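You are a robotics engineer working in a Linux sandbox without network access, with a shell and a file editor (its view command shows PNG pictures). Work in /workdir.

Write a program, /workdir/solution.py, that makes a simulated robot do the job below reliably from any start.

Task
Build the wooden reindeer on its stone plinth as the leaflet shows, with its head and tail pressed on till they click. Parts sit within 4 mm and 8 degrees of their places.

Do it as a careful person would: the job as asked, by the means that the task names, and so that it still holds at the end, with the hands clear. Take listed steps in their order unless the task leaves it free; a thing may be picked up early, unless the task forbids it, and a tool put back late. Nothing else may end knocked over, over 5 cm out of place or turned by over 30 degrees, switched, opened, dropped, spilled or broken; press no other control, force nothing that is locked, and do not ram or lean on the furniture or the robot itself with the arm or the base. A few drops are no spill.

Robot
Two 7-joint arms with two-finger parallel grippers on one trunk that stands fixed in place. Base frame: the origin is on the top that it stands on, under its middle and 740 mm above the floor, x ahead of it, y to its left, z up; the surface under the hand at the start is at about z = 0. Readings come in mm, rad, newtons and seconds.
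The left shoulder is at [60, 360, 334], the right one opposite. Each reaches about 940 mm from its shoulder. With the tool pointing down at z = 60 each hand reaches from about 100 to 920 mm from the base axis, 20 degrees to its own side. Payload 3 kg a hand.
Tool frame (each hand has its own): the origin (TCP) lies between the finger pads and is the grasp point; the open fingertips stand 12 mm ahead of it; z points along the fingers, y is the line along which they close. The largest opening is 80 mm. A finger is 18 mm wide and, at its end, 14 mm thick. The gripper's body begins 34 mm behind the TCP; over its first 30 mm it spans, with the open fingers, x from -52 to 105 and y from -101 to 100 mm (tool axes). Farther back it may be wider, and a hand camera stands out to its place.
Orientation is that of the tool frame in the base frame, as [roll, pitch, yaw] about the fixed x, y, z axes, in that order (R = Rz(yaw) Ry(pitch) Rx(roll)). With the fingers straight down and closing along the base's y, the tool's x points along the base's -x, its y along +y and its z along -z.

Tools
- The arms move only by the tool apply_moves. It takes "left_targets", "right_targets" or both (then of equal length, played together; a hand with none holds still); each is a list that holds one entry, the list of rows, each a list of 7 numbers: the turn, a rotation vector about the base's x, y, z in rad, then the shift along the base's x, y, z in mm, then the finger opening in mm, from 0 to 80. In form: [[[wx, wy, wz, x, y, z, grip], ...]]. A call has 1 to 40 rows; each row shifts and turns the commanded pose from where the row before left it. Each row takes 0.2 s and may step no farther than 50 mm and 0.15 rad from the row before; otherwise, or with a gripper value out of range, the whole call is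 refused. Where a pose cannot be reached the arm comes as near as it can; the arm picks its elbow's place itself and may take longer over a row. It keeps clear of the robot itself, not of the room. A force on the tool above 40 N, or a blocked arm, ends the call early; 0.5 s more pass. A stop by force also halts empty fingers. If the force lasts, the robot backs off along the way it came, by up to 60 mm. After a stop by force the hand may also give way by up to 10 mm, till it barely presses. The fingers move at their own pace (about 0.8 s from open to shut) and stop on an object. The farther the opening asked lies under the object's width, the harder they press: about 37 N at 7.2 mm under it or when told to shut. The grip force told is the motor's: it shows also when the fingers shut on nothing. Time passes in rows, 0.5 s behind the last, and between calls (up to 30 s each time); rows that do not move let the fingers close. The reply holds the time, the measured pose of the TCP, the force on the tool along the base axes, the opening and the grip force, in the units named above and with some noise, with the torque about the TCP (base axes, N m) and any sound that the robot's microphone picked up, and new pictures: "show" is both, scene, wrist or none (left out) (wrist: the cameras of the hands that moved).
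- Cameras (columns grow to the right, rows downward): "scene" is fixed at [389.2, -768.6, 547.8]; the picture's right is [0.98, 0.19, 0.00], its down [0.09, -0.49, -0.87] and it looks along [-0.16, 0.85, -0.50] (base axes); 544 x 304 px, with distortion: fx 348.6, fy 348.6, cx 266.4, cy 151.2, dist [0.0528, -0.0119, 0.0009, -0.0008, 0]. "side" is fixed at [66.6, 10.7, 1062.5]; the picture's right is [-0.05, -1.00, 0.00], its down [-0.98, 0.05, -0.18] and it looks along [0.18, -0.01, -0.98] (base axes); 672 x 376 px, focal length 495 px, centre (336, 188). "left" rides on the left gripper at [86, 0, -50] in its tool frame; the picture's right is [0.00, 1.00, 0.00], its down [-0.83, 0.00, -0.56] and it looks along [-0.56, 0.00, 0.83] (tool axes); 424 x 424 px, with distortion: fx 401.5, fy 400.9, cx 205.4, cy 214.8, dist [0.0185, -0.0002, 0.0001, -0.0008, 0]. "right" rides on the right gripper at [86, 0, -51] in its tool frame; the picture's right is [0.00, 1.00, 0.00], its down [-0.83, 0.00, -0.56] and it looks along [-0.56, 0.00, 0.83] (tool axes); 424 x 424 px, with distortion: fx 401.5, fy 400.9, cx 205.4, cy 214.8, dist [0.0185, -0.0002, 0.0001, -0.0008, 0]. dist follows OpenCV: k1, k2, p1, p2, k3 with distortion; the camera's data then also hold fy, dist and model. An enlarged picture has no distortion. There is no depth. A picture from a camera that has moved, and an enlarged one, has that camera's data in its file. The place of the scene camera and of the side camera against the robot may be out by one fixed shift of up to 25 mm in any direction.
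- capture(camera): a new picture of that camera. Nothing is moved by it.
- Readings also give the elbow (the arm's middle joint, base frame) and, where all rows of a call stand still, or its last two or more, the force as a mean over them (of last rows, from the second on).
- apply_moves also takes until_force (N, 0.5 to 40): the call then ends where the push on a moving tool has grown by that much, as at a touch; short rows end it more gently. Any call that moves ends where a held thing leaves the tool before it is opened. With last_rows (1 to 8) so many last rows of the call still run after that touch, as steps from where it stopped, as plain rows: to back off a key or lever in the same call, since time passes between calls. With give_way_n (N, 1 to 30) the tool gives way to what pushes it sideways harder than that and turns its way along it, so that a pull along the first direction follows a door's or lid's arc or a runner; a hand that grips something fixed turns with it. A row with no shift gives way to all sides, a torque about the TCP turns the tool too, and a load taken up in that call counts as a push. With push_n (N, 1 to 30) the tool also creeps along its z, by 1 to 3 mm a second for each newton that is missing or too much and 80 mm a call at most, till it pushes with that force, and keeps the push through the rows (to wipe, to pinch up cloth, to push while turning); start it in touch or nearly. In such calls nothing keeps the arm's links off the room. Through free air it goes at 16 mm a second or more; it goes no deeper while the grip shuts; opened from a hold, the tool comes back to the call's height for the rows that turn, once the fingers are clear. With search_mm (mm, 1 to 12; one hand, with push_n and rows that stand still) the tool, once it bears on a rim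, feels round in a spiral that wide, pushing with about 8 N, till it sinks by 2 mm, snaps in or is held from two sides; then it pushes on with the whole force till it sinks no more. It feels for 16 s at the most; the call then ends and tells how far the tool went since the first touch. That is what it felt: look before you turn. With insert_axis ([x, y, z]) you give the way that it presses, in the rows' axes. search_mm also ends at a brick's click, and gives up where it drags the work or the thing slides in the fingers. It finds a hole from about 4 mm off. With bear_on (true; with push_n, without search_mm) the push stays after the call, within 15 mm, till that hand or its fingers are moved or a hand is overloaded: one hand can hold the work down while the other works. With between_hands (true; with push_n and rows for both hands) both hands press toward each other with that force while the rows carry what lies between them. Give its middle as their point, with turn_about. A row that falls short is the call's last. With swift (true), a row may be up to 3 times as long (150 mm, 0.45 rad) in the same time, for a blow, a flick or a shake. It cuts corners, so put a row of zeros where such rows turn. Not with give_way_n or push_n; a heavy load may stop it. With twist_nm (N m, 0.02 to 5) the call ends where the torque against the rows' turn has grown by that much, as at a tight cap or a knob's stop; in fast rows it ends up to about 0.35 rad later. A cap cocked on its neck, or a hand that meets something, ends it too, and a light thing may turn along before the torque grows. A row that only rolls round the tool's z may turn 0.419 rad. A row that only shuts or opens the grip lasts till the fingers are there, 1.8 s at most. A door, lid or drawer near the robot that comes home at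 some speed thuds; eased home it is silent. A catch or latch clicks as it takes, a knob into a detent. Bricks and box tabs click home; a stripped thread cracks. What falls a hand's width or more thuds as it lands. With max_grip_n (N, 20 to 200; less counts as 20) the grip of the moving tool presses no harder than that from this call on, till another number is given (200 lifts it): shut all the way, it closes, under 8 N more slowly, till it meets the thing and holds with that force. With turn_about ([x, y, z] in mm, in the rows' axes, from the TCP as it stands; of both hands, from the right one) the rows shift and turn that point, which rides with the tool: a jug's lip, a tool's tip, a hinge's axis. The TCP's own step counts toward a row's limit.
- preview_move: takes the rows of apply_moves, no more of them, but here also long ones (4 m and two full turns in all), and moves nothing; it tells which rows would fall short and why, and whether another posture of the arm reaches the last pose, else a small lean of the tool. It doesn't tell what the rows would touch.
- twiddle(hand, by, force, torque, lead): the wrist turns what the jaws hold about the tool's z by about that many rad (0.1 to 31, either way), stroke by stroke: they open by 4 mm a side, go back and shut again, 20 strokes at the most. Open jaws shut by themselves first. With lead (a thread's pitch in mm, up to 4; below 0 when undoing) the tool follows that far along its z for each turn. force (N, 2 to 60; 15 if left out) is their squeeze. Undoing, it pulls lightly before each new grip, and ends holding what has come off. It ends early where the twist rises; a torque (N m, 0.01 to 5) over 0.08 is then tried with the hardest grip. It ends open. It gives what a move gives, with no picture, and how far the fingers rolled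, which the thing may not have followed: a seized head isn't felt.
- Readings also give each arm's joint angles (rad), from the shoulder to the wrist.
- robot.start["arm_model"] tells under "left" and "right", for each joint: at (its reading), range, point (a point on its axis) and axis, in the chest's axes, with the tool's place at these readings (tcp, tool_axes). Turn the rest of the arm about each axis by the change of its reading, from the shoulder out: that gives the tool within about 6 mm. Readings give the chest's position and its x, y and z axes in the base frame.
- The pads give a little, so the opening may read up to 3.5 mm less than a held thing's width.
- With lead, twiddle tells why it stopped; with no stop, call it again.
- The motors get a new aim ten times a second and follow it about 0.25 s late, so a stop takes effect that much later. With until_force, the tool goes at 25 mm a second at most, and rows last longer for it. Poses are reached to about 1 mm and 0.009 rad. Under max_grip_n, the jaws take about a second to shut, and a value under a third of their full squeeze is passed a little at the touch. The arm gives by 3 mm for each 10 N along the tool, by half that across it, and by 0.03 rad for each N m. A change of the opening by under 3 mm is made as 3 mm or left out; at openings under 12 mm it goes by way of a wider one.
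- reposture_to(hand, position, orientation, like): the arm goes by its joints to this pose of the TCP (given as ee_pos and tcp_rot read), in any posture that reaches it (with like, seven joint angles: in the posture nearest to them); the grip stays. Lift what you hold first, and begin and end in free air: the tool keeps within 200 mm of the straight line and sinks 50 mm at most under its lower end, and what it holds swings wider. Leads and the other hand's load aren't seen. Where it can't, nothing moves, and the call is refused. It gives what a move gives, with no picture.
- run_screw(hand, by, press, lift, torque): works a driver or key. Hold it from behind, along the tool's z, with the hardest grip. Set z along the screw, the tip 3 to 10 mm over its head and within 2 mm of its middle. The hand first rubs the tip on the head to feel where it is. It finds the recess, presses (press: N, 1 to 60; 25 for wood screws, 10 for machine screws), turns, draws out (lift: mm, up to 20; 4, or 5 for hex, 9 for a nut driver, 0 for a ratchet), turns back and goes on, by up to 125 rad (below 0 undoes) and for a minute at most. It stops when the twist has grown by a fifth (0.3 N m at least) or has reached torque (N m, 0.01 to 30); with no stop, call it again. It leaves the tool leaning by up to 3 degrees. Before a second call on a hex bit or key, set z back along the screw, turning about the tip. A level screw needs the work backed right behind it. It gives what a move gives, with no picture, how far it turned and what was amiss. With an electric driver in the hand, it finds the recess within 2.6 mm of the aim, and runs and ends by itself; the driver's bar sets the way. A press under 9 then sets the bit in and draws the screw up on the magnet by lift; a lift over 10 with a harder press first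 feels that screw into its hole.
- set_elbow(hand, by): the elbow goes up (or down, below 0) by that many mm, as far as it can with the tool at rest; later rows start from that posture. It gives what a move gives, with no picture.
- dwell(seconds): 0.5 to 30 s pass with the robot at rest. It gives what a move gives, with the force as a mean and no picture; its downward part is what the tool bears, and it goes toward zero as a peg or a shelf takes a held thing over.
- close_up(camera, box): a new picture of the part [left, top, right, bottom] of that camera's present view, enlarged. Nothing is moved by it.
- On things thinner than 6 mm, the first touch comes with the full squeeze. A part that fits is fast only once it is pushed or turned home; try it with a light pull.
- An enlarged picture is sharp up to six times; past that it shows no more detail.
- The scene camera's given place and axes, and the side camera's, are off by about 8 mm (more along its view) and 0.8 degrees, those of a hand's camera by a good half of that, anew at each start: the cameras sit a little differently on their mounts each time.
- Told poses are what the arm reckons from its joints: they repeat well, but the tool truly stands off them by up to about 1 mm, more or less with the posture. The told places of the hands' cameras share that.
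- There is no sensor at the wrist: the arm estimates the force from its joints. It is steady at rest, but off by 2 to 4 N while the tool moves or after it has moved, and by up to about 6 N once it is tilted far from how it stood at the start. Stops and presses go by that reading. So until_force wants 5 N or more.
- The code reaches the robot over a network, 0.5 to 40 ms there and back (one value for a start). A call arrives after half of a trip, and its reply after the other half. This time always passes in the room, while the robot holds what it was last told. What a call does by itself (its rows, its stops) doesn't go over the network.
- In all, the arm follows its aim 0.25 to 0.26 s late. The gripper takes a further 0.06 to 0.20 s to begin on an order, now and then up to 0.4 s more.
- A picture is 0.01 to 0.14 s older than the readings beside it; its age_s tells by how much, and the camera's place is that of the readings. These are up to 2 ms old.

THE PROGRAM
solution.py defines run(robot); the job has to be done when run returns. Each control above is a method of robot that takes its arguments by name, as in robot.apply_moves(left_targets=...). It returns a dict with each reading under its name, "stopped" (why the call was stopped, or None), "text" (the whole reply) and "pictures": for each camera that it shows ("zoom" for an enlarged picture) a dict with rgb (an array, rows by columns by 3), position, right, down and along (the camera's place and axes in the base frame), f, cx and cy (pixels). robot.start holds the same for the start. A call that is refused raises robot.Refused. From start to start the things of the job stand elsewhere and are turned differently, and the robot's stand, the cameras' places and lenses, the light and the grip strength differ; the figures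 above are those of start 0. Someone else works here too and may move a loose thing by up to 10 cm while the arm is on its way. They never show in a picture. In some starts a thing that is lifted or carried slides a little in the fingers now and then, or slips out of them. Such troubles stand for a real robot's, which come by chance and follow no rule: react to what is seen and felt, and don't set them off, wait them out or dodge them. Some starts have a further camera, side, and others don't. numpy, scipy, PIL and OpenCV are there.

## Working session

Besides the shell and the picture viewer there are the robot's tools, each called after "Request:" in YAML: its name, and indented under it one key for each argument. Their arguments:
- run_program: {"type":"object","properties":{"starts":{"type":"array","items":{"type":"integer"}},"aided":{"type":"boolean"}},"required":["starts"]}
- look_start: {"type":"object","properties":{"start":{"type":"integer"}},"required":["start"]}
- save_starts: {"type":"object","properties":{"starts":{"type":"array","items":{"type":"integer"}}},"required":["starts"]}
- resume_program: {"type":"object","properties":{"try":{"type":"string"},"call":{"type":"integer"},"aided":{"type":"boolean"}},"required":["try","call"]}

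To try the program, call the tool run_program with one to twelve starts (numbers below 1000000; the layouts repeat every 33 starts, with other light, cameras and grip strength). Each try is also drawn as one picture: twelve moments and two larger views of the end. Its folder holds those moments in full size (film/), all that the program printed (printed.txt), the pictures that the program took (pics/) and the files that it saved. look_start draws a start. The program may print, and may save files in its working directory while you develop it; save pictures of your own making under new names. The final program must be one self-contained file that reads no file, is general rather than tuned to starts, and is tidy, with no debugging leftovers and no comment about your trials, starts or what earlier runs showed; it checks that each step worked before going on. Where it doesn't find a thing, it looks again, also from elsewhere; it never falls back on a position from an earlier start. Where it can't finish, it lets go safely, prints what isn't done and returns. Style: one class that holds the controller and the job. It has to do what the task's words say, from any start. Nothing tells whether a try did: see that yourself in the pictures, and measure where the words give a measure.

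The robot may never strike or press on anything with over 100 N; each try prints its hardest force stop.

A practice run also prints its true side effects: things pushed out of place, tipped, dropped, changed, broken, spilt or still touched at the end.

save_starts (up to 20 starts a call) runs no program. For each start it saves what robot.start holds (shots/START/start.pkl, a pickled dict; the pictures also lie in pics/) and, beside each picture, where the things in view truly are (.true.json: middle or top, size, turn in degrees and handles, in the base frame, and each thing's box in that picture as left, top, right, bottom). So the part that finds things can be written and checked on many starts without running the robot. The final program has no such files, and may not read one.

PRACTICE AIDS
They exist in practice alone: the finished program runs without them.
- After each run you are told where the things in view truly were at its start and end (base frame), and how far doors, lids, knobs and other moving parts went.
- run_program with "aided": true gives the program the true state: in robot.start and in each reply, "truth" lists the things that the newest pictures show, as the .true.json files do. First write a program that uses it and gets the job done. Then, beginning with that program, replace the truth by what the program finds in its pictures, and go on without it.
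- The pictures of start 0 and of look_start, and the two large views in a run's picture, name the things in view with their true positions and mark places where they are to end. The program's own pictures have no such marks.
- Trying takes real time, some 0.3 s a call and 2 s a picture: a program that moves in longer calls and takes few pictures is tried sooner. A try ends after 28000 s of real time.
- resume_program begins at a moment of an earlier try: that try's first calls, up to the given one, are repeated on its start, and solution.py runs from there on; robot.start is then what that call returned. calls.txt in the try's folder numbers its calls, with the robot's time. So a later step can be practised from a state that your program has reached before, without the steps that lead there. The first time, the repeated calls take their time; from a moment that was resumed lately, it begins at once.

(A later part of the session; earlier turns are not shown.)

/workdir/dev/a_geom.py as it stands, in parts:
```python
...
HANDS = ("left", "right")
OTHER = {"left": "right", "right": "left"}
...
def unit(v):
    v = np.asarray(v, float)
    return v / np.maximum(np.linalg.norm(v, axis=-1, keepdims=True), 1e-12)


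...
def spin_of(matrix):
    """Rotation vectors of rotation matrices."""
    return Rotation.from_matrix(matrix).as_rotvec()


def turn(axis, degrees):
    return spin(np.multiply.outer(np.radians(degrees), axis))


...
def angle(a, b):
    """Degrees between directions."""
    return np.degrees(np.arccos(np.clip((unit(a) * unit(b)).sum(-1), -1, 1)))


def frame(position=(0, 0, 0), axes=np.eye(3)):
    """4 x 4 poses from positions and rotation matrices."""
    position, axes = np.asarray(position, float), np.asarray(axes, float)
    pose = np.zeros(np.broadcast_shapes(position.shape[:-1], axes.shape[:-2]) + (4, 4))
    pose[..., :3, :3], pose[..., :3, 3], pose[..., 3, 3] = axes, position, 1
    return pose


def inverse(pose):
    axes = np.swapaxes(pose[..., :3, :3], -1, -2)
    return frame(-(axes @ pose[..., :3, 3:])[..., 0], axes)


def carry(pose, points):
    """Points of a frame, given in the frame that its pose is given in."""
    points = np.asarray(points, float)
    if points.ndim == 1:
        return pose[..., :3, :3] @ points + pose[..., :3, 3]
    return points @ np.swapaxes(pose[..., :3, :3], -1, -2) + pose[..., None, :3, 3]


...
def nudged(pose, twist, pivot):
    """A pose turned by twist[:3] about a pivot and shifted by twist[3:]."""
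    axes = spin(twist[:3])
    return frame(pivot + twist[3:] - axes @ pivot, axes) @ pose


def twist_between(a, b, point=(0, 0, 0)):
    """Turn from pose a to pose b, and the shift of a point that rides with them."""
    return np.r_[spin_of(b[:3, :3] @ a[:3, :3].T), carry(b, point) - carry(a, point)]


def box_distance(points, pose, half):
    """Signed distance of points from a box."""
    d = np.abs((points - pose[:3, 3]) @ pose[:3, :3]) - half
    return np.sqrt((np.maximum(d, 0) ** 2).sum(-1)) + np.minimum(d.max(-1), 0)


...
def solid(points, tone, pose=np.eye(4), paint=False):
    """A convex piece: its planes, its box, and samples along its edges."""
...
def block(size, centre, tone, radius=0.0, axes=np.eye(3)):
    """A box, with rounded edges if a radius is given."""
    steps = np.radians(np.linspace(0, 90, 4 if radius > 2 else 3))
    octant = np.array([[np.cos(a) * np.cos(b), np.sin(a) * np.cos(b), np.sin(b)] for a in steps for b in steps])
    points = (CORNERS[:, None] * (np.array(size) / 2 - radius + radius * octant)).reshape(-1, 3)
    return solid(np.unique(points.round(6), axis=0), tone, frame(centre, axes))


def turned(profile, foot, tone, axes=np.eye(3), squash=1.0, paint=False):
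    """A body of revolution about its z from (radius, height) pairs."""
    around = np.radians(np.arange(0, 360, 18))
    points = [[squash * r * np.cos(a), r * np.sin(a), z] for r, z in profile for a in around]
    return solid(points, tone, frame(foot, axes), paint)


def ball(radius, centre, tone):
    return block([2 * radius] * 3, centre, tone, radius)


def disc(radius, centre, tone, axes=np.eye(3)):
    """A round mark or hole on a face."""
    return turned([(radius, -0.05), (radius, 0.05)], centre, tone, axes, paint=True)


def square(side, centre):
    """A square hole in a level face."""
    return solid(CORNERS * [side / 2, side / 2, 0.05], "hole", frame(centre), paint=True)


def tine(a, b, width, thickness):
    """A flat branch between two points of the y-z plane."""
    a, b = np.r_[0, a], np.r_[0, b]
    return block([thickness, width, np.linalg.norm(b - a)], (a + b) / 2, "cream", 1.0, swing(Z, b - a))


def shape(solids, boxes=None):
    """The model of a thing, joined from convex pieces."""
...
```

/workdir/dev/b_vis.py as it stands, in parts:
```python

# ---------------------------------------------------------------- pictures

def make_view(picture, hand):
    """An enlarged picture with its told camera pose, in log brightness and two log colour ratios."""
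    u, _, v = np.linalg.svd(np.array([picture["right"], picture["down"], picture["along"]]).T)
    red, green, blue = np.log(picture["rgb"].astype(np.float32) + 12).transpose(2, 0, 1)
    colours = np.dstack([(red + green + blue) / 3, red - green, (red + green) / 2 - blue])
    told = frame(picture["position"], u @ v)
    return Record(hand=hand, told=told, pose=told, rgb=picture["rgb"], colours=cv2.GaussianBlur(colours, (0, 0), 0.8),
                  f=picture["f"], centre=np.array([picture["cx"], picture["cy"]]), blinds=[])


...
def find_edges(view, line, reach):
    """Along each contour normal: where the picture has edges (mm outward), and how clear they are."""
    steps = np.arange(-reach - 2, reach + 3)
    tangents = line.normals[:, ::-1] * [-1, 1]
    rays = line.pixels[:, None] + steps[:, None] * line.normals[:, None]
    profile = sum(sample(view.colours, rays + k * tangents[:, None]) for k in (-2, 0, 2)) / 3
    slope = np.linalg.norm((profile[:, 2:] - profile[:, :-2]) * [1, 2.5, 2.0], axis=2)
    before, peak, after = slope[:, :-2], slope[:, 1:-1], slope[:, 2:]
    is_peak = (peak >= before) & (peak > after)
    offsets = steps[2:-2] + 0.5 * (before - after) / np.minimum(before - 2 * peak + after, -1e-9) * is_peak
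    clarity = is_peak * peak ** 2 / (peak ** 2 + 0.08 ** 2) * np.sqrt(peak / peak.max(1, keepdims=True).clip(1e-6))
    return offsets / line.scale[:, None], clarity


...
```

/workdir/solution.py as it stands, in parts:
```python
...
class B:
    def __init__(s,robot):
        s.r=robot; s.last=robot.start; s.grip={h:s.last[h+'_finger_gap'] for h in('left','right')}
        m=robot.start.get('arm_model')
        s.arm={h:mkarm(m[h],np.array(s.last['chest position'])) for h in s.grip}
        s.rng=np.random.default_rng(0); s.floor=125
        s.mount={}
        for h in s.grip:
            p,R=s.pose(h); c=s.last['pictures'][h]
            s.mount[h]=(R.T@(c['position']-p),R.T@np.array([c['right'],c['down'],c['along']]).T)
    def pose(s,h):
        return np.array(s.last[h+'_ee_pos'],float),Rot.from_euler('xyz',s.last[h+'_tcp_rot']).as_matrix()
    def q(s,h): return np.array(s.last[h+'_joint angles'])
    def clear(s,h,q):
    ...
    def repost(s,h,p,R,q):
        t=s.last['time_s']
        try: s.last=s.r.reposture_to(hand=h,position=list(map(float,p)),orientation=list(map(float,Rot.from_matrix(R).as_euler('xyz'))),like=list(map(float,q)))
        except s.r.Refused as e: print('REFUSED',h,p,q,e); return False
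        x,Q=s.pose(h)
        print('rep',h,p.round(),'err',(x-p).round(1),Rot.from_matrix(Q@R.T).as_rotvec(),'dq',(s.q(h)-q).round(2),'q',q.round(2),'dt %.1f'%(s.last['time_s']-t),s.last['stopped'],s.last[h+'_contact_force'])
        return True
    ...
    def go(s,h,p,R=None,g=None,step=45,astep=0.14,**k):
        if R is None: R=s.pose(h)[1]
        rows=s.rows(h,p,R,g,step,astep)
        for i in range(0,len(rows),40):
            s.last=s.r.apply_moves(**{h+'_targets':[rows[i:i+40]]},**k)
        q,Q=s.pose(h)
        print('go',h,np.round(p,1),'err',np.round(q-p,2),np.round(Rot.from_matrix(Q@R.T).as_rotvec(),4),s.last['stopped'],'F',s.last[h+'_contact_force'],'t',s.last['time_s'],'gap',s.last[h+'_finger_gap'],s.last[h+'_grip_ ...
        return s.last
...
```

```bash
cd /workdir/dev; cat > a2_parts.py <<'E'

def plinth_shape():
    top = [[sx * x, sy * y] for sx in (-1, 1) for sy in (-1, 1) for x, y in ((100, 45), (85, 60))]
    return shape([solid([[*p, z] for p in top for z in (-22, 0)], "stone")]
                 + [disc(4.2, [x, y, 0], "hole") for x in (-40, 40) for y in (-15, 15)])


def leg_shape():
    tenon = [[sx * a, sy * a, z] for sx in (-1, 1) for sy in (-1, 1) for a, z in ((5, 70), (5, 82.5), (3.5, 84))]
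    solids = [block([16, 40, 18], [0, 0, 61], "wood", 2), solid(tenon, "pale")]
    for y in (-15, 15):
        solids += [turned([(6.8, 0), (5.5, 9)], [0, y, 0], "dark"),
                   turned([(5.5, 9), (7.1, 54)], [0, y, 0], "wood"),
                   turned([(2.7, -14), (3.7, -13), (3.7, 0)], [0, y, 0], "pale")]
    return shape(solids)


def body_shape():
    return shape([block([128, 42, 40], [0, 0, 20], "wood", 8),
                  turned([(10.5, 38), (9.5, 72)], [43, 0, 0], "wood"),
                  turned([(4, 72), (4, 82), (3, 83)], [43, 0, 0], "pale"),
                  disc(3.8, [-48, 0, 40], "hole"), square(11, [-40, 0, 0]), square(11, [40, 0, 0])]
                 + [disc(3, [x, y, 40.1], "white") for x, y in ((-34, -6), (-28, 8), (-16, -7), (-4, 7), (8, -6))])


def collar_shape():
    wall = ((17.3, -6), (17.3, 6), (12.3, 6), (11.1, 4.8), (11.1, -4.8), (12.3, -6))
    return shape([solid([[r * np.cos(a), r * np.sin(a), z] for a in np.radians([start, start + 18]) for r, z in wall], "red")
                  for start in range(0, 360, 18)], boxes=[(np.eye(4), np.array([17.0, 17.0, 6.0]))])


def head_shape():
    solids = [block([36, 34, 32], [0, 0, 16], "wood", 3.4),
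              turned([(13.3, 17), (9, 42.2), (5.8, 46)], [0, 0, 14.5], "wood", turn(Y, 90)),
              ball(5, [46, 0, 17.3], "dark"), disc(4.3, [0, 0, 0], "hole")]
    for side in (-1, 1):
        solids += [square(6.6, [-2, side * 8.5, 32]), disc(2.1, [9, side * 17.1, 22], "dark", turn(X, 90)),
                   turned([(1.9, 0), (5.1, 7), (0.8, 18.2)], [-13, side * 16, 24], "ear", turn(X, -side * 65), 0.4)]
    return shape(solids)


def antler_shape():
    return shape([block([6.2, 6.2, 13], [0, 0, -5.5], "cream", 0.8), block([8, 9, 12], [0, 0, 6], "cream", 1.2),
                  tine((-0.2, 10), (16.4, 34.3), 5.2, 6), tine((15.7, 31), (20.4, 65.2), 4.8, 6),
                  tine((15.4, 31.2), (39.6, 44), 4.6, 6), tine((17.5, 46.3), (4, 59.2), 4.8, 6)])


def tail_shape():
    return shape([turned([(6, 0), (8.5, 7), (8, 16), (2, 28)], [0, 0, 0], "white"),
                  turned([(2.5, -12), (3.5, -11), (3.5, 0)], [0, 0, 0], "pale")])


def board_shape():
    return shape([block([270, 280, 18], [0, 0, -9], "board")])


def hand_shape(gap):
    """The gripper in its tool frame."""
    solids = [solid([[sx * x, sy * 102, z] for sx in (-1, 1) for sy in (-1, 1) for x, z in ((19, -34), (31, -112))], "hand"),
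              block([24, 30, 32], [-41, 0, -66], "hand"), block([26, 26, 26], [93, 0, -67], "hand", 0, turn(Y, -34))]
    pad = [(9, -6.5), (9, 9), (6, 12.3)]
    shank = [(9, 8, -6.5), (9, 15, -6.5), (10.5, 11, -34), (10.5, 26.5, -34), (10.5, 26.5, -22)]
    for side in (-1, 1):
        solids += [solid([[sx * x, side * (gap / 2 + y), z] for sx in (-1, 1) for x, z in pad for y in (0, 14.5)], "hand"),
                   solid([[sx * x, side * (gap / 2 + y), z] for sx in (-1, 1) for x, y, z in shank], "hand")]
    return shape(solids)


def hand_balls(gap):
    """The gripper as points and balls (x, y, z, radius) in its tool frame."""
    finger = [(x, y, z) for x in (-9, -3, 3, 9) for y in (0, 7, 14.5) for z in (-6, 1.5, 9) if y != 7 or abs(x) == 9]
    finger += [(x, y, 12.3) for x in (-6, 0, 6) for y in (0, 7, 14.5)]
    finger += [(x, y, z) for x in (-10.5, 0, 10.5) for y, z in ((11, -15), (21, -15), (11, -26), (26.5, -24))]
    balls = [(x, side * (gap / 2 + y), z, 0) for side in (-1, 1) for x, y, z in finger]
    balls += [(x, y, -39, 5) for x in (-14, 14) for y in np.linspace(-96, 96, 17)]
    balls += [(0, y, -53, 19.5) for y in np.linspace(-83, 83, 13)] + [(0, y, -86, 31) for y in np.linspace(-72, 72, 7)]
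    return np.array(balls + [(-41, 0, -66, 23), (93, 0, -67, 22), (70, 0, -82, 9), (50, 0, -90, 9)], float)


# ---------------------------------------------------------------- arms

REST_POSTURE = np.array([0, -0.1, 0, 2.3, 0, 0.8, -0.6])
WRIST_BALLS = np.array([(0, 0, -250, 50), (0, 0, -207, 56), (0, 0, -165, 50), (0, 0, -130, 46), (0, 64, -134, 29)], float)
BULK_BALLS = np.array([(0, y, -70, 38) for y in (-68, -34, 0, 34, 68)]
                      + [(93, 0, -67, 23), (-41, 0, -66, 23), (0, 45, -8, 25), (0, -45, -8, 25), (0, 0, -8, 25)], float)
FOOT_BALLS = np.array([(0, 0, 10, 88), (0, 0, 75, 76), (0, 0, 145, 66), (0, 0, 210, 66), (-80, 0, 45, 88)], float)


def arm_model(told, chest):
    """Joint axes and ranges of an arm, in the base frame."""
    axes = unit(np.array(told["axis"]) @ chest[:3, :3].T)
    u, _, v = np.linalg.svd(np.array(told["tool_axes"]).T)
    low, high = np.array(told["range"]).T
    return Record(at=np.array(told["at"]), low=low, high=high, points=carry(chest, told["point"]), axes=axes,
                  cross=np.cross(np.eye(3), axes[:, None]), tool=chest @ frame(told["tcp"], u @ v))


def forward(arm, joints):
    """Tool poses, joint points and joint axes of many postures."""
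    count = len(joints)
    axes, shift = np.tile(np.eye(3), (count, 1, 1)), np.zeros((count, 3))
    points, directions = np.empty((2, count, 7, 3))
    sine, versine = np.sin(joints - arm.at), 1 - np.cos(joints - arm.at)
    for i, cross in enumerate(arm.cross):
        points[:, i], directions[:, i] = axes @ arm.points[i] + shift, axes @ arm.axes[i]
        axes = axes @ (np.eye(3) + sine[:, i, None, None] * cross + versine[:, i, None, None] * (cross @ cross))
        shift = points[:, i] - axes @ arm.points[i]
    return frame(shift, axes) @ arm.tool, points, directions


def solve(arm, goals, joints, rounds=30, margin=0.12):
    """Postures near the given ones that reach the goal poses, and which of them do."""
    low, high = arm.low + margin, arm.high - margin
    joints, miss = np.clip(joints, low, high), np.full(len(joints), np.inf)
    live = np.arange(len(joints))
    for _ in range(rounds):
        tool, points, directions = forward(arm, joints[live])
        error = np.hstack([(goals[live, :3, 3] - tool[:, :3, 3]) / 300,
                           spin_of(goals[live, :3, :3] @ tool[:, :3, :3].transpose(0, 2, 1))])
        miss[live] = np.linalg.norm(error, axis=1)
        busy = miss[live] > 5e-4
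        if not busy.any():
            break
        jacobian = np.concatenate([np.cross(directions, tool[:, None, :3, 3] - points) / 300, directions], 2)[busy]
        live, error = live[busy], error[busy]
        error *= np.minimum(1, 0.7 / miss[live])[:, None]
        for _ in range(2):
            step = (jacobian @ np.linalg.solve(jacobian.transpose(0, 2, 1) @ jacobian + 2e-3 * np.eye(6), error[..., None]))[..., 0]
            jacobian = jacobian * ~((joints[live] <= low) & (step < 0) | (joints[live] >= high) & (step > 0))[..., None]
        joints[live] = np.clip(joints[live] + step, low, high)
    return joints, miss < 2e-3


def link_balls(arm, joints):
    """Tool poses, and the arm as balls from the shoulder to the fingers: centres and radii."""
    tool, points, axes = forward(arm, joints)
    shoulder, upper, elbow, wrist = (points[:, i] for i in (1, 2, 3, 4))
    forearm = axes[:, 4] * np.sign(((wrist - elbow) * axes[:, 4]).sum(1))[:, None]
    balls = [(shoulder + 68 * axes[:, 1], 64), (shoulder - 68 * axes[:, 1], 64), (shoulder, 66),
             (0.7 * shoulder + 0.3 * upper, 62), (0.35 * shoulder + 0.65 * upper, 62),
             (elbow + 52 * axes[:, 3], 60), (elbow - 52 * axes[:, 3], 60), (wrist - 310 * forearm, 62),
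             (wrist - 230 * forearm, 60), (wrist - 120 * forearm + 45 * axes[:, 5], 55),
             (wrist - 120 * forearm - 45 * axes[:, 5], 55), (wrist + 68 * axes[:, 5], 56),
             (wrist - 68 * axes[:, 5], 56), (wrist, 58)]
    on_tool = np.vstack([WRIST_BALLS, BULK_BALLS])
    centres = np.concatenate([np.stack([c for c, _ in balls], 1), carry(tool, on_tool[:, :3])], 1)
    return tool, centres, np.r_[[r for _, r in balls], on_tool[:, 3]]


def distance(centres, radii, obstacles, cap=40.0):
    """For each set of balls, its least distance (up to cap) from obstacles: boxes swollen by a radius."""
    result = np.full(len(centres), cap)
    middle = centres.mean(1)
    reach = (np.linalg.norm(centres - middle[:, None], axis=2) + radii).max(1)
    for pose, half, swell in obstacles:
        near = box_distance(middle, pose, half) - reach - swell < result
        if near.any():
            result[near] = np.minimum(result[near], (box_distance(centres[near], pose, half) - radii).min(1) - swell)
    return result


def slab(low, high):
    """An upright obstacle between two corners."""
    return frame(np.add(low, high) / 2), np.subtract(high, low) / 2, 0.0

E
python3 - <<'E'
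import re
s=open('/workdir/dev/b_vis.py').read()
s=s.replace('''    """An enlarged picture with its told camera pose, in log brightness and two log colour ratios."""''','''    """An enlarged picture with its told camera pose, as brightness and two colour differences."""''')
s=s.replace('''np.log(picture["rgb"].astype(np.float32) + 12).transpose(2, 0, 1)''','''picture["rgb"].astype(np.float32).transpose(2, 0, 1)''')
s=s.replace('''    slope = np.linalg.norm((profile[:, 2:] - profile[:, :-2]) * [1, 2.5, 2.0], axis=2)
''','''    change = profile[:, 2:] - profile[:, :-2]
    level = profile[:, 1:-1, :1] + 12
    change[..., 1:] -= change[..., :1] * profile[:, 1:-1, 1:] / level
    slope = np.linalg.norm(change * [1, 2.5, 2.0], axis=2)
''')
s=s.replace('''    clarity = is_peak * peak ** 2 / (peak ** 2 + 0.08 ** 2) * np.sqrt(peak / peak.max(1, keepdims=True).clip(1e-6))''','''    contrast = is_peak * peak / level[:, 1:-1, 0]
    clarity = contrast ** 2 / (contrast ** 2 + 0.08 ** 2) * np.sqrt(contrast / contrast.max(1, keepdims=True).clip(1e-6))''')
open('/workdir/dev/b_vis.py','w').write(s)
E
cat > c_motion.py <<'E'

class ReindeerBuilder:
    """Drives the two arms and builds the reindeer with them."""

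    def __init__(self, robot):
        self.robot = robot
        self.state = start = robot.start
        self.random = np.random.default_rng(0)
        chest = frame(start["chest position"], np.array(start["chest axes"]).T)
        self.arms = {hand: arm_model(start["arm_model"][hand], chest) for hand in HANDS}
        self.aim = {hand: self.tool(hand) for hand in HANDS}
        self.opening = {hand: float(min(80, start[hand + "_finger_gap"])) for hand in HANDS}
        self.lens = start["pictures"]["left"]
        self.told_mount = {hand: inverse(self.tool(hand)) @ make_view(start["pictures"][hand], hand).told for hand in HANDS}
        self.mounts = {hand: np.eye(4) for hand in HANDS}
        self.load = {hand: None for hand in HANDS}
        self.things = []
        self.room = self.room_boxes(far=650, left=535, sheet=-700) + [slab([0, -900, 0], [900, 900, 130])]

    # ------------------------------------------------------------ readings and plain moves

    def tool(self, hand):
        return frame(self.state[hand + "_ee_pos"], Rotation.from_euler("xyz", self.state[hand + "_tcp_rot"]).as_matrix())

    def joints(self, hand):
        return np.array(self.state[hand + "_joint angles"])

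    def gap(self, hand):
        return self.state[hand + "_finger_gap"]

    def force(self, hand):
        return np.array(self.state[hand + "_contact_force"])

    def rows(self, hand, goal, step):
        twist = twist_between(self.aim[hand], goal)
        count = max(1, int(np.ceil(max(np.linalg.norm(twist[3:]) / step, np.linalg.norm(twist[:3]) / (0.004 * step)))))
        return [[*map(float, twist / min(count, 36)), self.opening[hand]]] * min(count, 36)

    def move(self, hand, goal, step=20.0, still=0, **options):
        """Go straight to a pose, then rest for some rows. False if the move was stopped."""
        start = self.aim[hand]
        rows = self.rows(hand, goal, step) + [[0, 0, 0, 0, 0, 0, self.opening[hand]]] * still
        self.state = self.robot.apply_moves(**{hand + "_targets": [rows]}, **options)
        self.aim[hand] = goal
        if self.state["stopped"] or np.linalg.norm(self.force(hand)) < 5 < np.linalg.norm(twist_between(goal, self.tool(hand))[3:]):
            twist, got = twist_between(start, goal), self.tool(hand)[:3, 3] - start[:3, 3]
            share = got @ twist[3:] / max(twist[3:] @ twist[3:], 1e-6)
            on_line = nudged(start, np.clip(share, 0, 1) * twist, start[:3, 3])
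            off = np.linalg.norm(on_line[:3, 3] - self.tool(hand)[:3, 3])
            self.aim[hand] = on_line if off < 2.5 else self.tool(hand)
            return False
        return True

    def jaws(self, hand, opening):
        self.opening[hand] = float(np.clip(opening, 0, 80))
        self.move(hand, self.aim[hand])

    def in_reach(self, hand, *goals):
        """Whether the arm's own controller can follow straight lines through these poses."""
        rows = [[*map(float, twist_between(a, b) / 4), self.opening[hand]]
                for a, b in zip((self.aim[hand],) + goals, goals) for _ in range(4)]
        return "fall short" not in self.robot.preview_move(**{hand + "_targets": [rows]})["text"]

    # ------------------------------------------------------------ free space

    @staticmethod
    def room_boxes(far, left, sheet):
        """The table, the two walls, the camera post, and the leaflet that leans before the far wall."""
        slope = frame([far - 200, (sheet + 900) / 2, 0], turn(Y, 27)) @ frame([150, 0, 150])
        return [slab([-900, -1500, -500], [1500, 1500, 0]), slab([far, -1500, 0], [1500, 1500, 1500]),
                slab([-900, left, 0], [1500, 1500, 1500]), slab([-900, -1500, 0], [1500, -700, 300]),
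                slab([-70, -50, 0], [50, 50, 60]), slab([-90, -30, 50], [90, 30, 115]), slab([-200, -25, 0], [15, 25, 1500]),
                slab([-250, -150, 780], [120, 150, 1500]), (slope, np.array([150, (900 - sheet) / 2, 150]), 0.0)]

    def obstacles(self, skip=()):
        """The room and all things that are neither held nor to be skipped."""
        skip = [*skip, *(load.thing for load in self.load.values() if load)]
        return self.room + [(thing.pose @ pose, half, 0.0) for thing in self.things
                            if not any(thing is other for other in skip) for pose, half in thing.model.boxes]

    def robot_obstacles(self, hand, other_joints=None):
        """Both arms' feet and the other arm with its load, as obstacles."""
        other = OTHER[hand]
        tool, centres, radii = link_balls(self.arms[other], np.atleast_2d(
            self.joints(other) if other_joints is None else other_joints))
        balls = [(c, r) for row in centres for c, r in zip(row, radii)]
        balls += [(arm.points[0] * [1, 1, 0] + ball[:3], ball[3]) for arm in self.arms.values() for ball in FOOT_BALLS]
        result = [(frame(c), np.zeros(3), r + 8) for c, r in balls]
        if self.load[other]:
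            load = self.load[other]
            result += [(at @ load.grip @ pose, half, 0.0) for at in tool for pose, half in load.thing.model.boxes]
        return result

    def hand_room(self, tools, gap, obstacles):
        """Free space round the gripper at each of these poses."""
        balls = hand_balls(gap)
        return distance(carry(tools, balls[:, :3]), balls[:, 3], obstacles)

    def arm_room(self, hand, joints, obstacles):
        """Free space round the links from the elbow to the wrist in each posture, and between them and the shoulder."""
        _, centres, radii = link_balls(self.arms[hand], joints)
        links = slice(5, -len(BULK_BALLS))
        own = np.linalg.norm(centres[:, 9:, None] - centres[:, None, :5], axis=3) - radii[9:, None] - radii[:5] - 4
        bent = np.linalg.norm(centres[:, -len(BULK_BALLS):, None] - centres[:, None, 7:11], axis=3) \
            - radii[-len(BULK_BALLS):, None] - radii[7:11] + 8
        return np.minimum.reduce([distance(centres[:, links], radii[links] + 6, obstacles), own.min((1, 2)), bent.min((1, 2))])

    def room_for(self, hand, joints, obstacles):
        """Free space round the whole arm, with what it holds, in each posture."""
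        tools = forward(self.arms[hand], joints)[0]
        room = np.minimum(self.arm_room(hand, joints, obstacles), self.hand_room(tools, self.gap(hand), obstacles))
        if self.load[hand]:
            load = self.load[hand]
            room = np.minimum(room, distance(carry(tools @ load.grip, load.thing.model.skin), 3.0, obstacles))
        return room

    def postures(self, hand, poses, obstacles, seeds=8):
        """For each sequence of tool poses, the best postures that run through it, and their cost."""
        arm, (count, length) = self.arms[hand], poses.shape[:2]
        starts = REST_POSTURE + self.random.normal(size=(count, seeds, 7)) * [0.6, 0.4, 0.6, 0.3, 1.1, 0.6, 1.4]
        starts[:, 0], starts[:, 1] = self.joints(hand), REST_POSTURE
        poses, joints = np.repeat(poses, seeds, 0), np.zeros((count * seeds, length, 7))
        live, previous = np.arange(count * seeds), starts.reshape(-1, 7)
        cost = np.zeros(count * seeds)
        for k in range(length):
            if len(live):
                joints[live, k], good = solve(arm, poses[live, k], previous, 10 if k else 30)
                room = self.arm_room(hand, joints[live, k], obstacles)
                good &= (room > 0) & ((np.abs(joints[live, k] - previous).max(1) < 0.5) | (k == 0))
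                edge = np.minimum(joints[live, k] - arm.low, arm.high - joints[live, k])
                cost[live] = np.maximum(cost[live], (((joints[live, k] - REST_POSTURE) * [.4, .6, .6, .2, .45, .3, .15]) ** 2).sum(1)
                                        + 1.5 * (1 - room / 40) ** 2 + 20 * (np.maximum(0, 0.35 - edge) ** 2).sum(1))
                cost[live[~good]] = np.inf
                live, previous = live[good], joints[live[good], k]
        cost = cost.reshape(count, seeds)
        best = cost.argmin(1)
        return joints.reshape(count, seeds, length, 7)[np.arange(count), best], cost.min(1)

    # ------------------------------------------------------------ travel

    def route(self, hand, goal, obstacles):
        """Postures to pass through so that straight joint moves lead to the goal in free space, or None."""
        arm, start = self.arms[hand], self.joints(hand)
        ends = np.array([start, goal])
        need = np.clip(self.room_for(hand, ends, obstacles) - 1.5, -10, 16)

        def free(a, b):
            length = np.abs(b - a).max(1)
            result = np.ones(len(a), bool)
            for spacing in (0.5, 0.06):
                index = np.flatnonzero(result)
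                if len(index):
                    counts = np.ceil(length[index] / spacing).astype(int) + 1
                    owner = np.repeat(index, counts)
                    share = np.concatenate([np.linspace(0, 1, n + 2)[1:-1] for n in counts])
                    joints = a[owner] + share[:, None] * (b - a)[owner]
                    away = np.abs(joints[:, None] - ends).max(2)
                    wanted = np.minimum(16, (need + 25 * np.maximum(0, away - 0.1)).min(1))
                    result[owner[self.room_for(hand, joints, obstacles) < wanted]] = False
            return result

        if free(ends[:1], ends[1:])[0]:
            return [goal]
        tools = forward(arm, ends)[0]
        for spread in (0.25, 0.5, 0.9):
            lifts = self.random.normal(size=(2, 20, 3)) * 200 * spread + [0, 0, 130]
            raised = solve(arm, (frame(lifts) @ tools[:, None]).reshape(-1, 4, 4), np.repeat(ends, 20, 0))[0]
            mixed = self.random.dirichlet([1, 1, 1], 50) @ np.vstack([ends, PARKED[hand]])
            vias = np.vstack([raised, mixed + self.random.normal(size=mixed.shape) * spread])
            vias = np.clip(vias, arm.low + 0.12, arm.high - 0.12)
            vias = vias[self.room_for(hand, vias, obstacles) > 18]
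            first, last = (vias[free(np.broadcast_to(end, vias.shape), vias)] for end in ends)
            if len(first) and len(last):
                i, j = np.indices((len(first), len(last))).reshape(2, -1)
                length = sum(np.linalg.norm(d, axis=1) for d in (first[i] - start, last[j] - first[i], goal - last[j]))
                for chunk in np.array_split(np.argsort(length)[:240], 8):
                    good = chunk[free(first[i[chunk]], last[j[chunk]])] if len(chunk) else chunk
                    if len(good):
                        return [first[i[good[0]]], last[j[good[0]]], goal]
        return None

    def travel(self, hand, joints, pose=None):
        """Go through free space to a posture; pose is the tool's exact goal. False if it can't."""
        path = self.route(hand, joints, self.obstacles() + self.robot_obstacles(hand))
        if path is None:
            return False
        stops = [stop for a, b in zip([self.joints(hand)] + path, path) if np.abs(b - a).max() > 1e-6
                 for stop in np.linspace(a, b, int(np.ceil((np.abs(b - a) / [1, 1, 1, 1, 1.3, 1.3, 2.5]).max())) + 1)[1:]]
        for stop in stops:
            goal = pose if pose is not None and stop is stops[-1] else forward(self.arms[hand], stop[None])[0][0]
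            try:
                self.state = self.robot.reposture_to(
                    hand=hand, position=goal[:3, 3].tolist(), like=stop.tolist(),
                    orientation=Rotation.from_matrix(goal[:3, :3]).as_euler("xyz").tolist())
            except self.robot.Refused:
                return False
            arrived = not self.state["stopped"] and np.linalg.norm(twist_between(goal, self.tool(hand))[3:]) < 4
            self.aim[hand] = goal if arrived else self.tool(hand)
            if not arrived:
                return False
        return True

    def park(self, hand):
        return np.abs(self.joints(hand) - PARKED[hand]).max() < 0.2 or self.travel(hand, PARKED[hand])

    # ------------------------------------------------------------ looking

    def camera(self, hand, tool=None):
        return (self.tool(hand) if tool is None else tool) @ self.told_mount[hand] @ self.mounts[hand]

    def snap(self, hand, target=None, size=0):
        """A picture from a hand's camera, enlarged so as to span a size (mm) round a target."""
        height, width = self.lens["rgb"].shape[:2]
        half, middle = min(height, width) / 2, np.array([width, height]) / 2
        if target is not None:
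            local = carry(inverse(self.camera(hand)), target)
            scale = self.lens["f"] / max(local[2], 30)
            half = np.clip(scale * size / 2, half / 4, half)
            middle = np.clip(local[:2] * scale + [self.lens["cx"], self.lens["cy"]], half, 2 * middle - half)
        corner = np.floor(middle - half).astype(int)
        box = [*corner.tolist(), *(corner + int(2 * half)).tolist()]
        view = make_view(self.robot.close_up(camera=hand, box=box)["pictures"]["zoom"], hand)
        view.pose = view.told @ self.mounts[hand]
        view.blinds = [(hand_shape(round(self.gap(h))), self.tool(h), 1.2 if h == hand else 2.0) for h in HANDS]
        return view

    def view_poses(self, hand, target, directions, ranges, rolls):
        """Tool poses whose camera looks at a target from directions, distances and rolls; with the direction of each."""
        toward = -unit(directions)
        right = unit(np.cross(Z + 1e-3 * X, -toward))
        axes = np.stack([right, np.cross(toward, right), toward], -1)
        cameras = (frame(target, axes)[:, None, None] @ frame(-np.outer(ranges, Z))[:, None] @ frame(axes=turn(Z, rolls)))
        return cameras.reshape(-1, 4, 4) @ inverse(self.camera(hand, np.eye(4))), np.repeat(
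            np.arange(len(toward)), len(ranges) * len(rolls))

    def go_to_best(self, hand, tools, costs, obstacles=None, most=160):
        """Travel to the cheapest of these tool poses that can be reached. Returns its index, or None."""
        obstacles = obstacles or self.obstacles() + self.robot_obstacles(hand)
        room = self.hand_room(tools, self.gap(hand), obstacles)
        costs = np.where(room > 14, costs + (1 - room / 40), np.inf)
        order = np.argsort(costs)[:np.isfinite(costs).sum()]
        for chunk in (order[k:k + most] for k in range(0, min(len(order), 5 * most), most)):
            joints, cost = self.postures(hand, tools[chunk, None], obstacles, seeds=5)
            cost += costs[chunk] + 0.15 * np.abs(joints[:, 0] - self.joints(hand)).max(1)
            for k in np.argsort(cost)[:4]:
                if np.isfinite(cost[k]) and self.travel(hand, joints[k, 0], tools[chunk[k]]):
                    return chunk[k]
        return None

E
cat > dbg.py <<'E'

class Logged:
    def __init__(s, robot):
        s.r = robot; s.start = robot.start; s.Refused = robot.Refused; s.log = [('start', {}, robot.start)]
    def __getattr__(s, name):
        f = getattr(s.r, name)
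        def call(**k):
            try: rep = f(**k)
            except s.Refused as e:
                s.log.append((name, k, str(e))); print('   REFUSED', name, str(e)[:200]); raise
            s.log.append((name, k, rep))
            if rep.get('stopped') and 'as much as was asked' not in rep['stopped']: print('   STOP', len(s.log) - 1, name, rep['stopped'][:300])
            if name == 'preview_move' and 'short' in rep['text']: print('   PREVIEW', rep['text'][:300])
            extra = [x for x in rep if x not in ('stopped', 'text', 'time_s', 'pictures', 'truth') and not x.startswith(('left', 'right', 'chest', 'stopped in'))]
            if name in ('apply_moves', 'reposture_to') and extra: print('   NOTE', len(s.log) - 1, [(x, rep[x]) for x in extra])
            return rep
        return call
    def dump(s):
        import pickle
        pickle.dump(s.log, open('log.pkl', 'wb'))
E
cat > consts.py <<'E'

PARKED = {"left": np.array([0.8, -0.3, -0.75, 1.7, 0.0, 1.5, 0.0]), "right": np.array([0.8, -0.3, -0.75, 1.7, 0.0, 1.5, 0.0])}

E
cat > t1.py <<'E'
def sphere_dirs(az,el):
    az,el=np.radians(np.array([(a,e) for a in az for e in el],float)).T
    return np.c_[np.cos(el)*np.cos(az),np.cos(el)*np.sin(az),np.sin(el)]
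def run(robot):
    import time,pickle
    robot=Logged(robot); b=ReindeerBuilder(robot); out=[]
    try:
        for h in HANDS:
            p=b.tool(h); b.move(h,frame([min(p[0,3],500),np.clip(p[1,3],-500,400),400],p[:3,:3]),40); print(h,b.park(h),b.tool(h)[:3,3].round())
        for h,targets in (('left',[(200,400),(480,380),(480,60),(180,110)]),('right',[(180,-130),(480,-170),(450,-420),(240,-440)])):
            for t in targets:
                t0=time.time()
                D=np.vstack([Z,sphere_dirs(range(0,360,30),(78,66))]); tools,idx=b.view_poses(h,[*t,0],D,[500],np.arange(0,360,30))
                k=b.go_to_best(h,tools,angle(D[idx],Z)/20)
                if k is None: print('no view',h,t); continue
                v=b.snap(h); out.append(v); print(h,t,D[idx[k]].round(2),b.joints(h),round(time.time()-t0,1))
            b.park(h)
    finally:
        robot.dump()
E
cat > mk.sh <<'E'
#!/bin/bash
cd /workdir/dev; cat a_geom.py a2_parts.py consts.py b_vis.py c_motion.py dbg.py "$@" > ../solution.py
E
chmod +x mk.sh; ./mk.sh t1.py; cd ..; python3 - <<'E'
import pickle,numpy as np
from solution import *
class R: start=pickle.load(open('shots/0/start.pkl','rb'))
b=ReindeerBuilder(R)
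for h in HANDS:
    t,c,r=link_balls(b.arms[h],PARKED[h][None]); print(t[0].round(2),c[0,:14].round().tolist(), b.room_for(h,PARKED[h][None],b.obstacles()+b.robot_obstacles(h)))
E
```

```text
[[-9.9000e-01  7.0000e-02  1.5000e-01  5.6832e+02]
 [ 4.0000e-02  9.8000e-01 -2.1000e-01  3.7479e+02]
 [-1.6000e-01 -2.0000e-01 -9.7000e-01  5.8331e+02]
 [ 0.0000e+00  0.0000e+00  0.0000e+00  1.0000e+00]] [[109.0, 408.0, 334.0], [11.0, 313.0, 334.0], [60.0, 360.0, 334.0], [40.0, 380.0, 425.0], [18.0, 404.0, 530.0], [79.0, 476.0, 643.0], [72.0, 374.0, 664.0], [143.0, 438.0, 741.0], [222.0, 434.0, 748.0], [335.0, 472.0, 749.0], [328.0, 384.0, 767.0], [456.0, 488.0, 756.0], [446.0, 355.0, 783.0], [451.0, 422.0, 769.0]] [-15.12424758]
[[-9.9000e-01 -7.0000e-02  1.5000e-01  5.6864e+02]
 [-4.0000e-02  9.8000e-01  2.1000e-01 -3.7386e+02]
 [-1.6000e-01  2.0000e-01 -9.7000e-01  5.8343e+02]
 [ 0.0000e+00  0.0000e+00  0.0000e+00  1.0000e+00]] [[11.0, -312.0, 334.0], [109.0, -407.0, 334.0], [60.0, -360.0, 334.0], [41.0, -380.0, 425.0], [18.0, -403.0, 530.0], [72.0, -374.0, 664.0], [79.0, -475.0, 643.0], [143.0, -438.0, 741.0], [222.0, -433.0, 748.0], [329.0, -383.0, 767.0], [335.0, -471.0, 749.0], [446.0, -354.0, 783.0], [456.0, -487.0, 756.0], [451.0, -421.0, 769.0]] [27.71514288]
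```

```bash
cd /workdir; ls; ls dev; wc -l dev/*.py; cat dev/mk.sh; cat dev/a_geom.py
```

```text
dev
dump.py
pics
runs
shots
solution.py
start0
a2_parts.py
a_geom.py
b_vis.py
base.py
c_motion.py
cal0.pkl
calib0.py
cam0.py
consts.py
dbg.py
kin0.py
mk.sh
mont.py
ortho.py
shapefit.py
shapes0.py
t1.py
  165 dev/a2_parts.py
  186 dev/a_geom.py
  137 dev/b_vis.py
  124 dev/base.py
  249 dev/c_motion.py
   32 dev/calib0.py
   20 dev/cam0.py
    3 dev/consts.py
   20 dev/dbg.py
   35 dev/kin0.py
   12 dev/mont.py
   40 dev/ortho.py
   61 dev/shapefit.py
   38 dev/shapes0.py
   19 dev/t1.py
 1141 total
#!/bin/bash
cd /workdir/dev; cat a_geom.py a2_parts.py consts.py b_vis.py c_motion.py dbg.py "$@" > ../solution.py
import itertools
from types import SimpleNamespace as Record

import cv2
import numpy as np
from scipy.spatial import ConvexHull
from scipy.spatial.transform import Rotation

X, Y, Z = np.eye(3)
HANDS = ("left", "right")
OTHER = {"left": "right", "right": "left"}


# ---------------------------------------------------------------- geometry

def unit(v):
    v = np.asarray(v, float)
    return v / np.maximum(np.linalg.norm(v, axis=-1, keepdims=True), 1e-12)


def spin(vector):
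    """Rotation matrices of rotation vectors."""
    return Rotation.from_rotvec(vector).as_matrix()


def spin_of(matrix):
    """Rotation vectors of rotation matrices."""
    return Rotation.from_matrix(matrix).as_rotvec()


def turn(axis, degrees):
    return spin(np.multiply.outer(np.radians(degrees), axis))


def swing(a, b):
    """The shortest rotation that takes direction a to direction b."""
    return Rotation.align_vectors([b], [a])[0].as_matrix()


def angle(a, b):
    """Degrees between directions."""
    return np.degrees(np.arccos(np.clip((unit(a) * unit(b)).sum(-1), -1, 1)))


def frame(position=(0, 0, 0), axes=np.eye(3)):
    """4 x 4 poses from positions and rotation matrices."""
    position, axes = np.asarray(position, float), np.asarray(axes, float)
    pose = np.zeros(np.broadcast_shapes(position.shape[:-1], axes.shape[:-2]) + (4, 4))
    pose[..., :3, :3], pose[..., :3, 3], pose[..., 3, 3] = axes, position, 1
    return pose


def inverse(pose):
    axes = np.swapaxes(pose[..., :3, :3], -1, -2)
    return frame(-(axes @ pose[..., :3, 3:])[..., 0], axes)


def carry(pose, points):
    """Points of a frame, given in the frame that its pose is given in."""
    points = np.asarray(points, float)
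    if points.ndim == 1:
        return pose[..., :3, :3] @ points + pose[..., :3, 3]
    return points @ np.swapaxes(pose[..., :3, :3], -1, -2) + pose[..., None, :3, 3]


def shifted(pose, shift):
    return frame(shift) @ pose


def nudged(pose, twist, pivot):
    """A pose turned by twist[:3] about a pivot and shifted by twist[3:]."""
    axes = spin(twist[:3])
    return frame(pivot + twist[3:] - axes @ pivot, axes) @ pose


def twist_between(a, b, point=(0, 0, 0)):
    """Turn from pose a to pose b, and the shift of a point that rides with them."""
    return np.r_[spin_of(b[:3, :3] @ a[:3, :3].T), carry(b, point) - carry(a, point)]


def box_distance(points, pose, half):
    """Signed distance of points from a box."""
    d = np.abs((points - pose[:3, 3]) @ pose[:3, :3]) - half
    return np.sqrt((np.maximum(d, 0) ** 2).sum(-1)) + np.minimum(d.max(-1), 0)


# ---------------------------------------------------------------- shapes

CORNERS = np.array(list(itertools.product((-1, 1), repeat=3)), float)


def solid(points, tone, pose=np.eye(4), paint=False):
    """A convex piece: its planes, its box, and samples along its edges."""
    local = np.asarray(points, float)
    points = carry(pose, local)
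    hull = ConvexHull(points)
    samples = []
    for face, (corners, neighbours) in enumerate(zip(hull.simplices, hull.neighbors)):
        for k, other in enumerate(neighbours):
            n1, n2 = hull.equations[face, :3], hull.equations[other, :3]
            if other > face and n1 @ n2 < 0.99999:
                a, b = points[np.delete(corners, k)]
                length = np.linalg.norm(b - a)
                count = int(np.ceil(length / (1.5 + length / 60)))
                samples += [np.r_[a + (b - a) * (i + 0.5) / count, (b - a) / length, n1, n2, length / count]
                            for i in range(count)]
    low, high = local.min(0), local.max(0)
    return Record(points=points[hull.vertices], tone=tone, paint=paint, edges=np.array(samples),
                  planes=np.unique(hull.equations.round(6), axis=0),
                  box=(pose @ frame((low + high) / 2), (high - low) / 2))


def block(size, centre, tone, radius=0.0, axes=np.eye(3)):
    """A box, with rounded edges if a radius is given."""
    steps = np.radians(np.linspace(0, 90, 4 if radius > 2 else 3))
    octant = np.array([[np.cos(a) * np.cos(b), np.sin(a) * np.cos(b), np.sin(b)] for a in steps for b in steps])
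    points = (CORNERS[:, None] * (np.array(size) / 2 - radius + radius * octant)).reshape(-1, 3)
    return solid(np.unique(points.round(6), axis=0), tone, frame(centre, axes))


def turned(profile, foot, tone, axes=np.eye(3), squash=1.0, paint=False):
    """A body of revolution about its z from (radius, height) pairs."""
    around = np.radians(np.arange(0, 360, 18))
    points = [[squash * r * np.cos(a), r * np.sin(a), z] for r, z in profile for a in around]
    return solid(points, tone, frame(foot, axes), paint)


def ball(radius, centre, tone):
    return block([2 * radius] * 3, centre, tone, radius)


def disc(radius, centre, tone, axes=np.eye(3)):
    """A round mark or hole on a face."""
    return turned([(radius, -0.05), (radius, 0.05)], centre, tone, axes, paint=True)


def square(side, centre):
    """A square hole in a level face."""
    return solid(CORNERS * [side / 2, side / 2, 0.05], "hole", frame(centre), paint=True)


def tine(a, b, width, thickness):
    """A flat branch between two points of the y-z plane."""
    a, b = np.r_[0, a], np.r_[0, b]
    return block([thickness, width, np.linalg.norm(b - a)], (a + b) / 2, "cream", 1.0, swing(Z, b - a))


def shape(solids, boxes=None):
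    """The model of a thing, joined from convex pieces."""
    bulk = [s for s in solids if not s.paint]
    edges, tones = [], []
    for s in solids:
        keep = np.ones(len(s.edges), bool)
        for other in bulk:
            if other is not s:
                depth = (s.edges[:, :3] @ other.planes[:, :3].T + other.planes[:, 3]).max(1)
                keep &= depth > (0.2 if other.tone == s.tone else -0.2)
        edges.append(s.edges[keep])
        tones += [s.tone] * keep.sum()
    edges, points = np.vstack(edges), np.vstack([s.points for s in bulk])
    centre = (points.min(0) + points.max(0)) / 2
    return Record(solids=solids, corners=points[ConvexHull(points).vertices], centre=centre,
                  radius=np.linalg.norm(points - centre, axis=1).max(),
                  planes=np.vstack([s.planes for s in bulk]),
                  starts=np.cumsum([0] + [len(s.planes) for s in bulk[:-1]]),
                  boxes=boxes or [s.box for s in bulk],
                  points=edges[:, :3], tangents=edges[:, 3:6], faces=edges[:, 6:12].reshape(-1, 2, 3),
                  lengths=edges[:, 12], tones=np.array(tones))


def hidden(points, eye, model, pose, margin):
    """Which points a thing, swollen by a margin, hides from an eye."""
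    back = inverse(pose)
    points, eye = carry(back, points), carry(back, eye)
    rays = eye - points
    along = np.clip(((model.centre - points) * rays).sum(1) / (rays * rays).sum(1), 0, 1)
    near = np.linalg.norm(points + along[:, None] * rays - model.centre, axis=1) < model.radius + margin + 1
    result = np.zeros(len(points), bool)
    if near.any():
        slope = rays[near] @ model.planes[:, :3].T + 1e-9
        cut = (margin - points[near] @ model.planes[:, :3].T - model.planes[:, 3]) / slope
        enter = np.maximum.reduceat(np.where(slope < 0, cut, 0), model.starts, axis=1)
        leave = np.minimum.reduceat(np.where(slope > 0, cut, 1), model.starts, axis=1)
        result[near] = (np.maximum(enter, 0) < np.minimum(leave, 1)).any(1)
    return result
```

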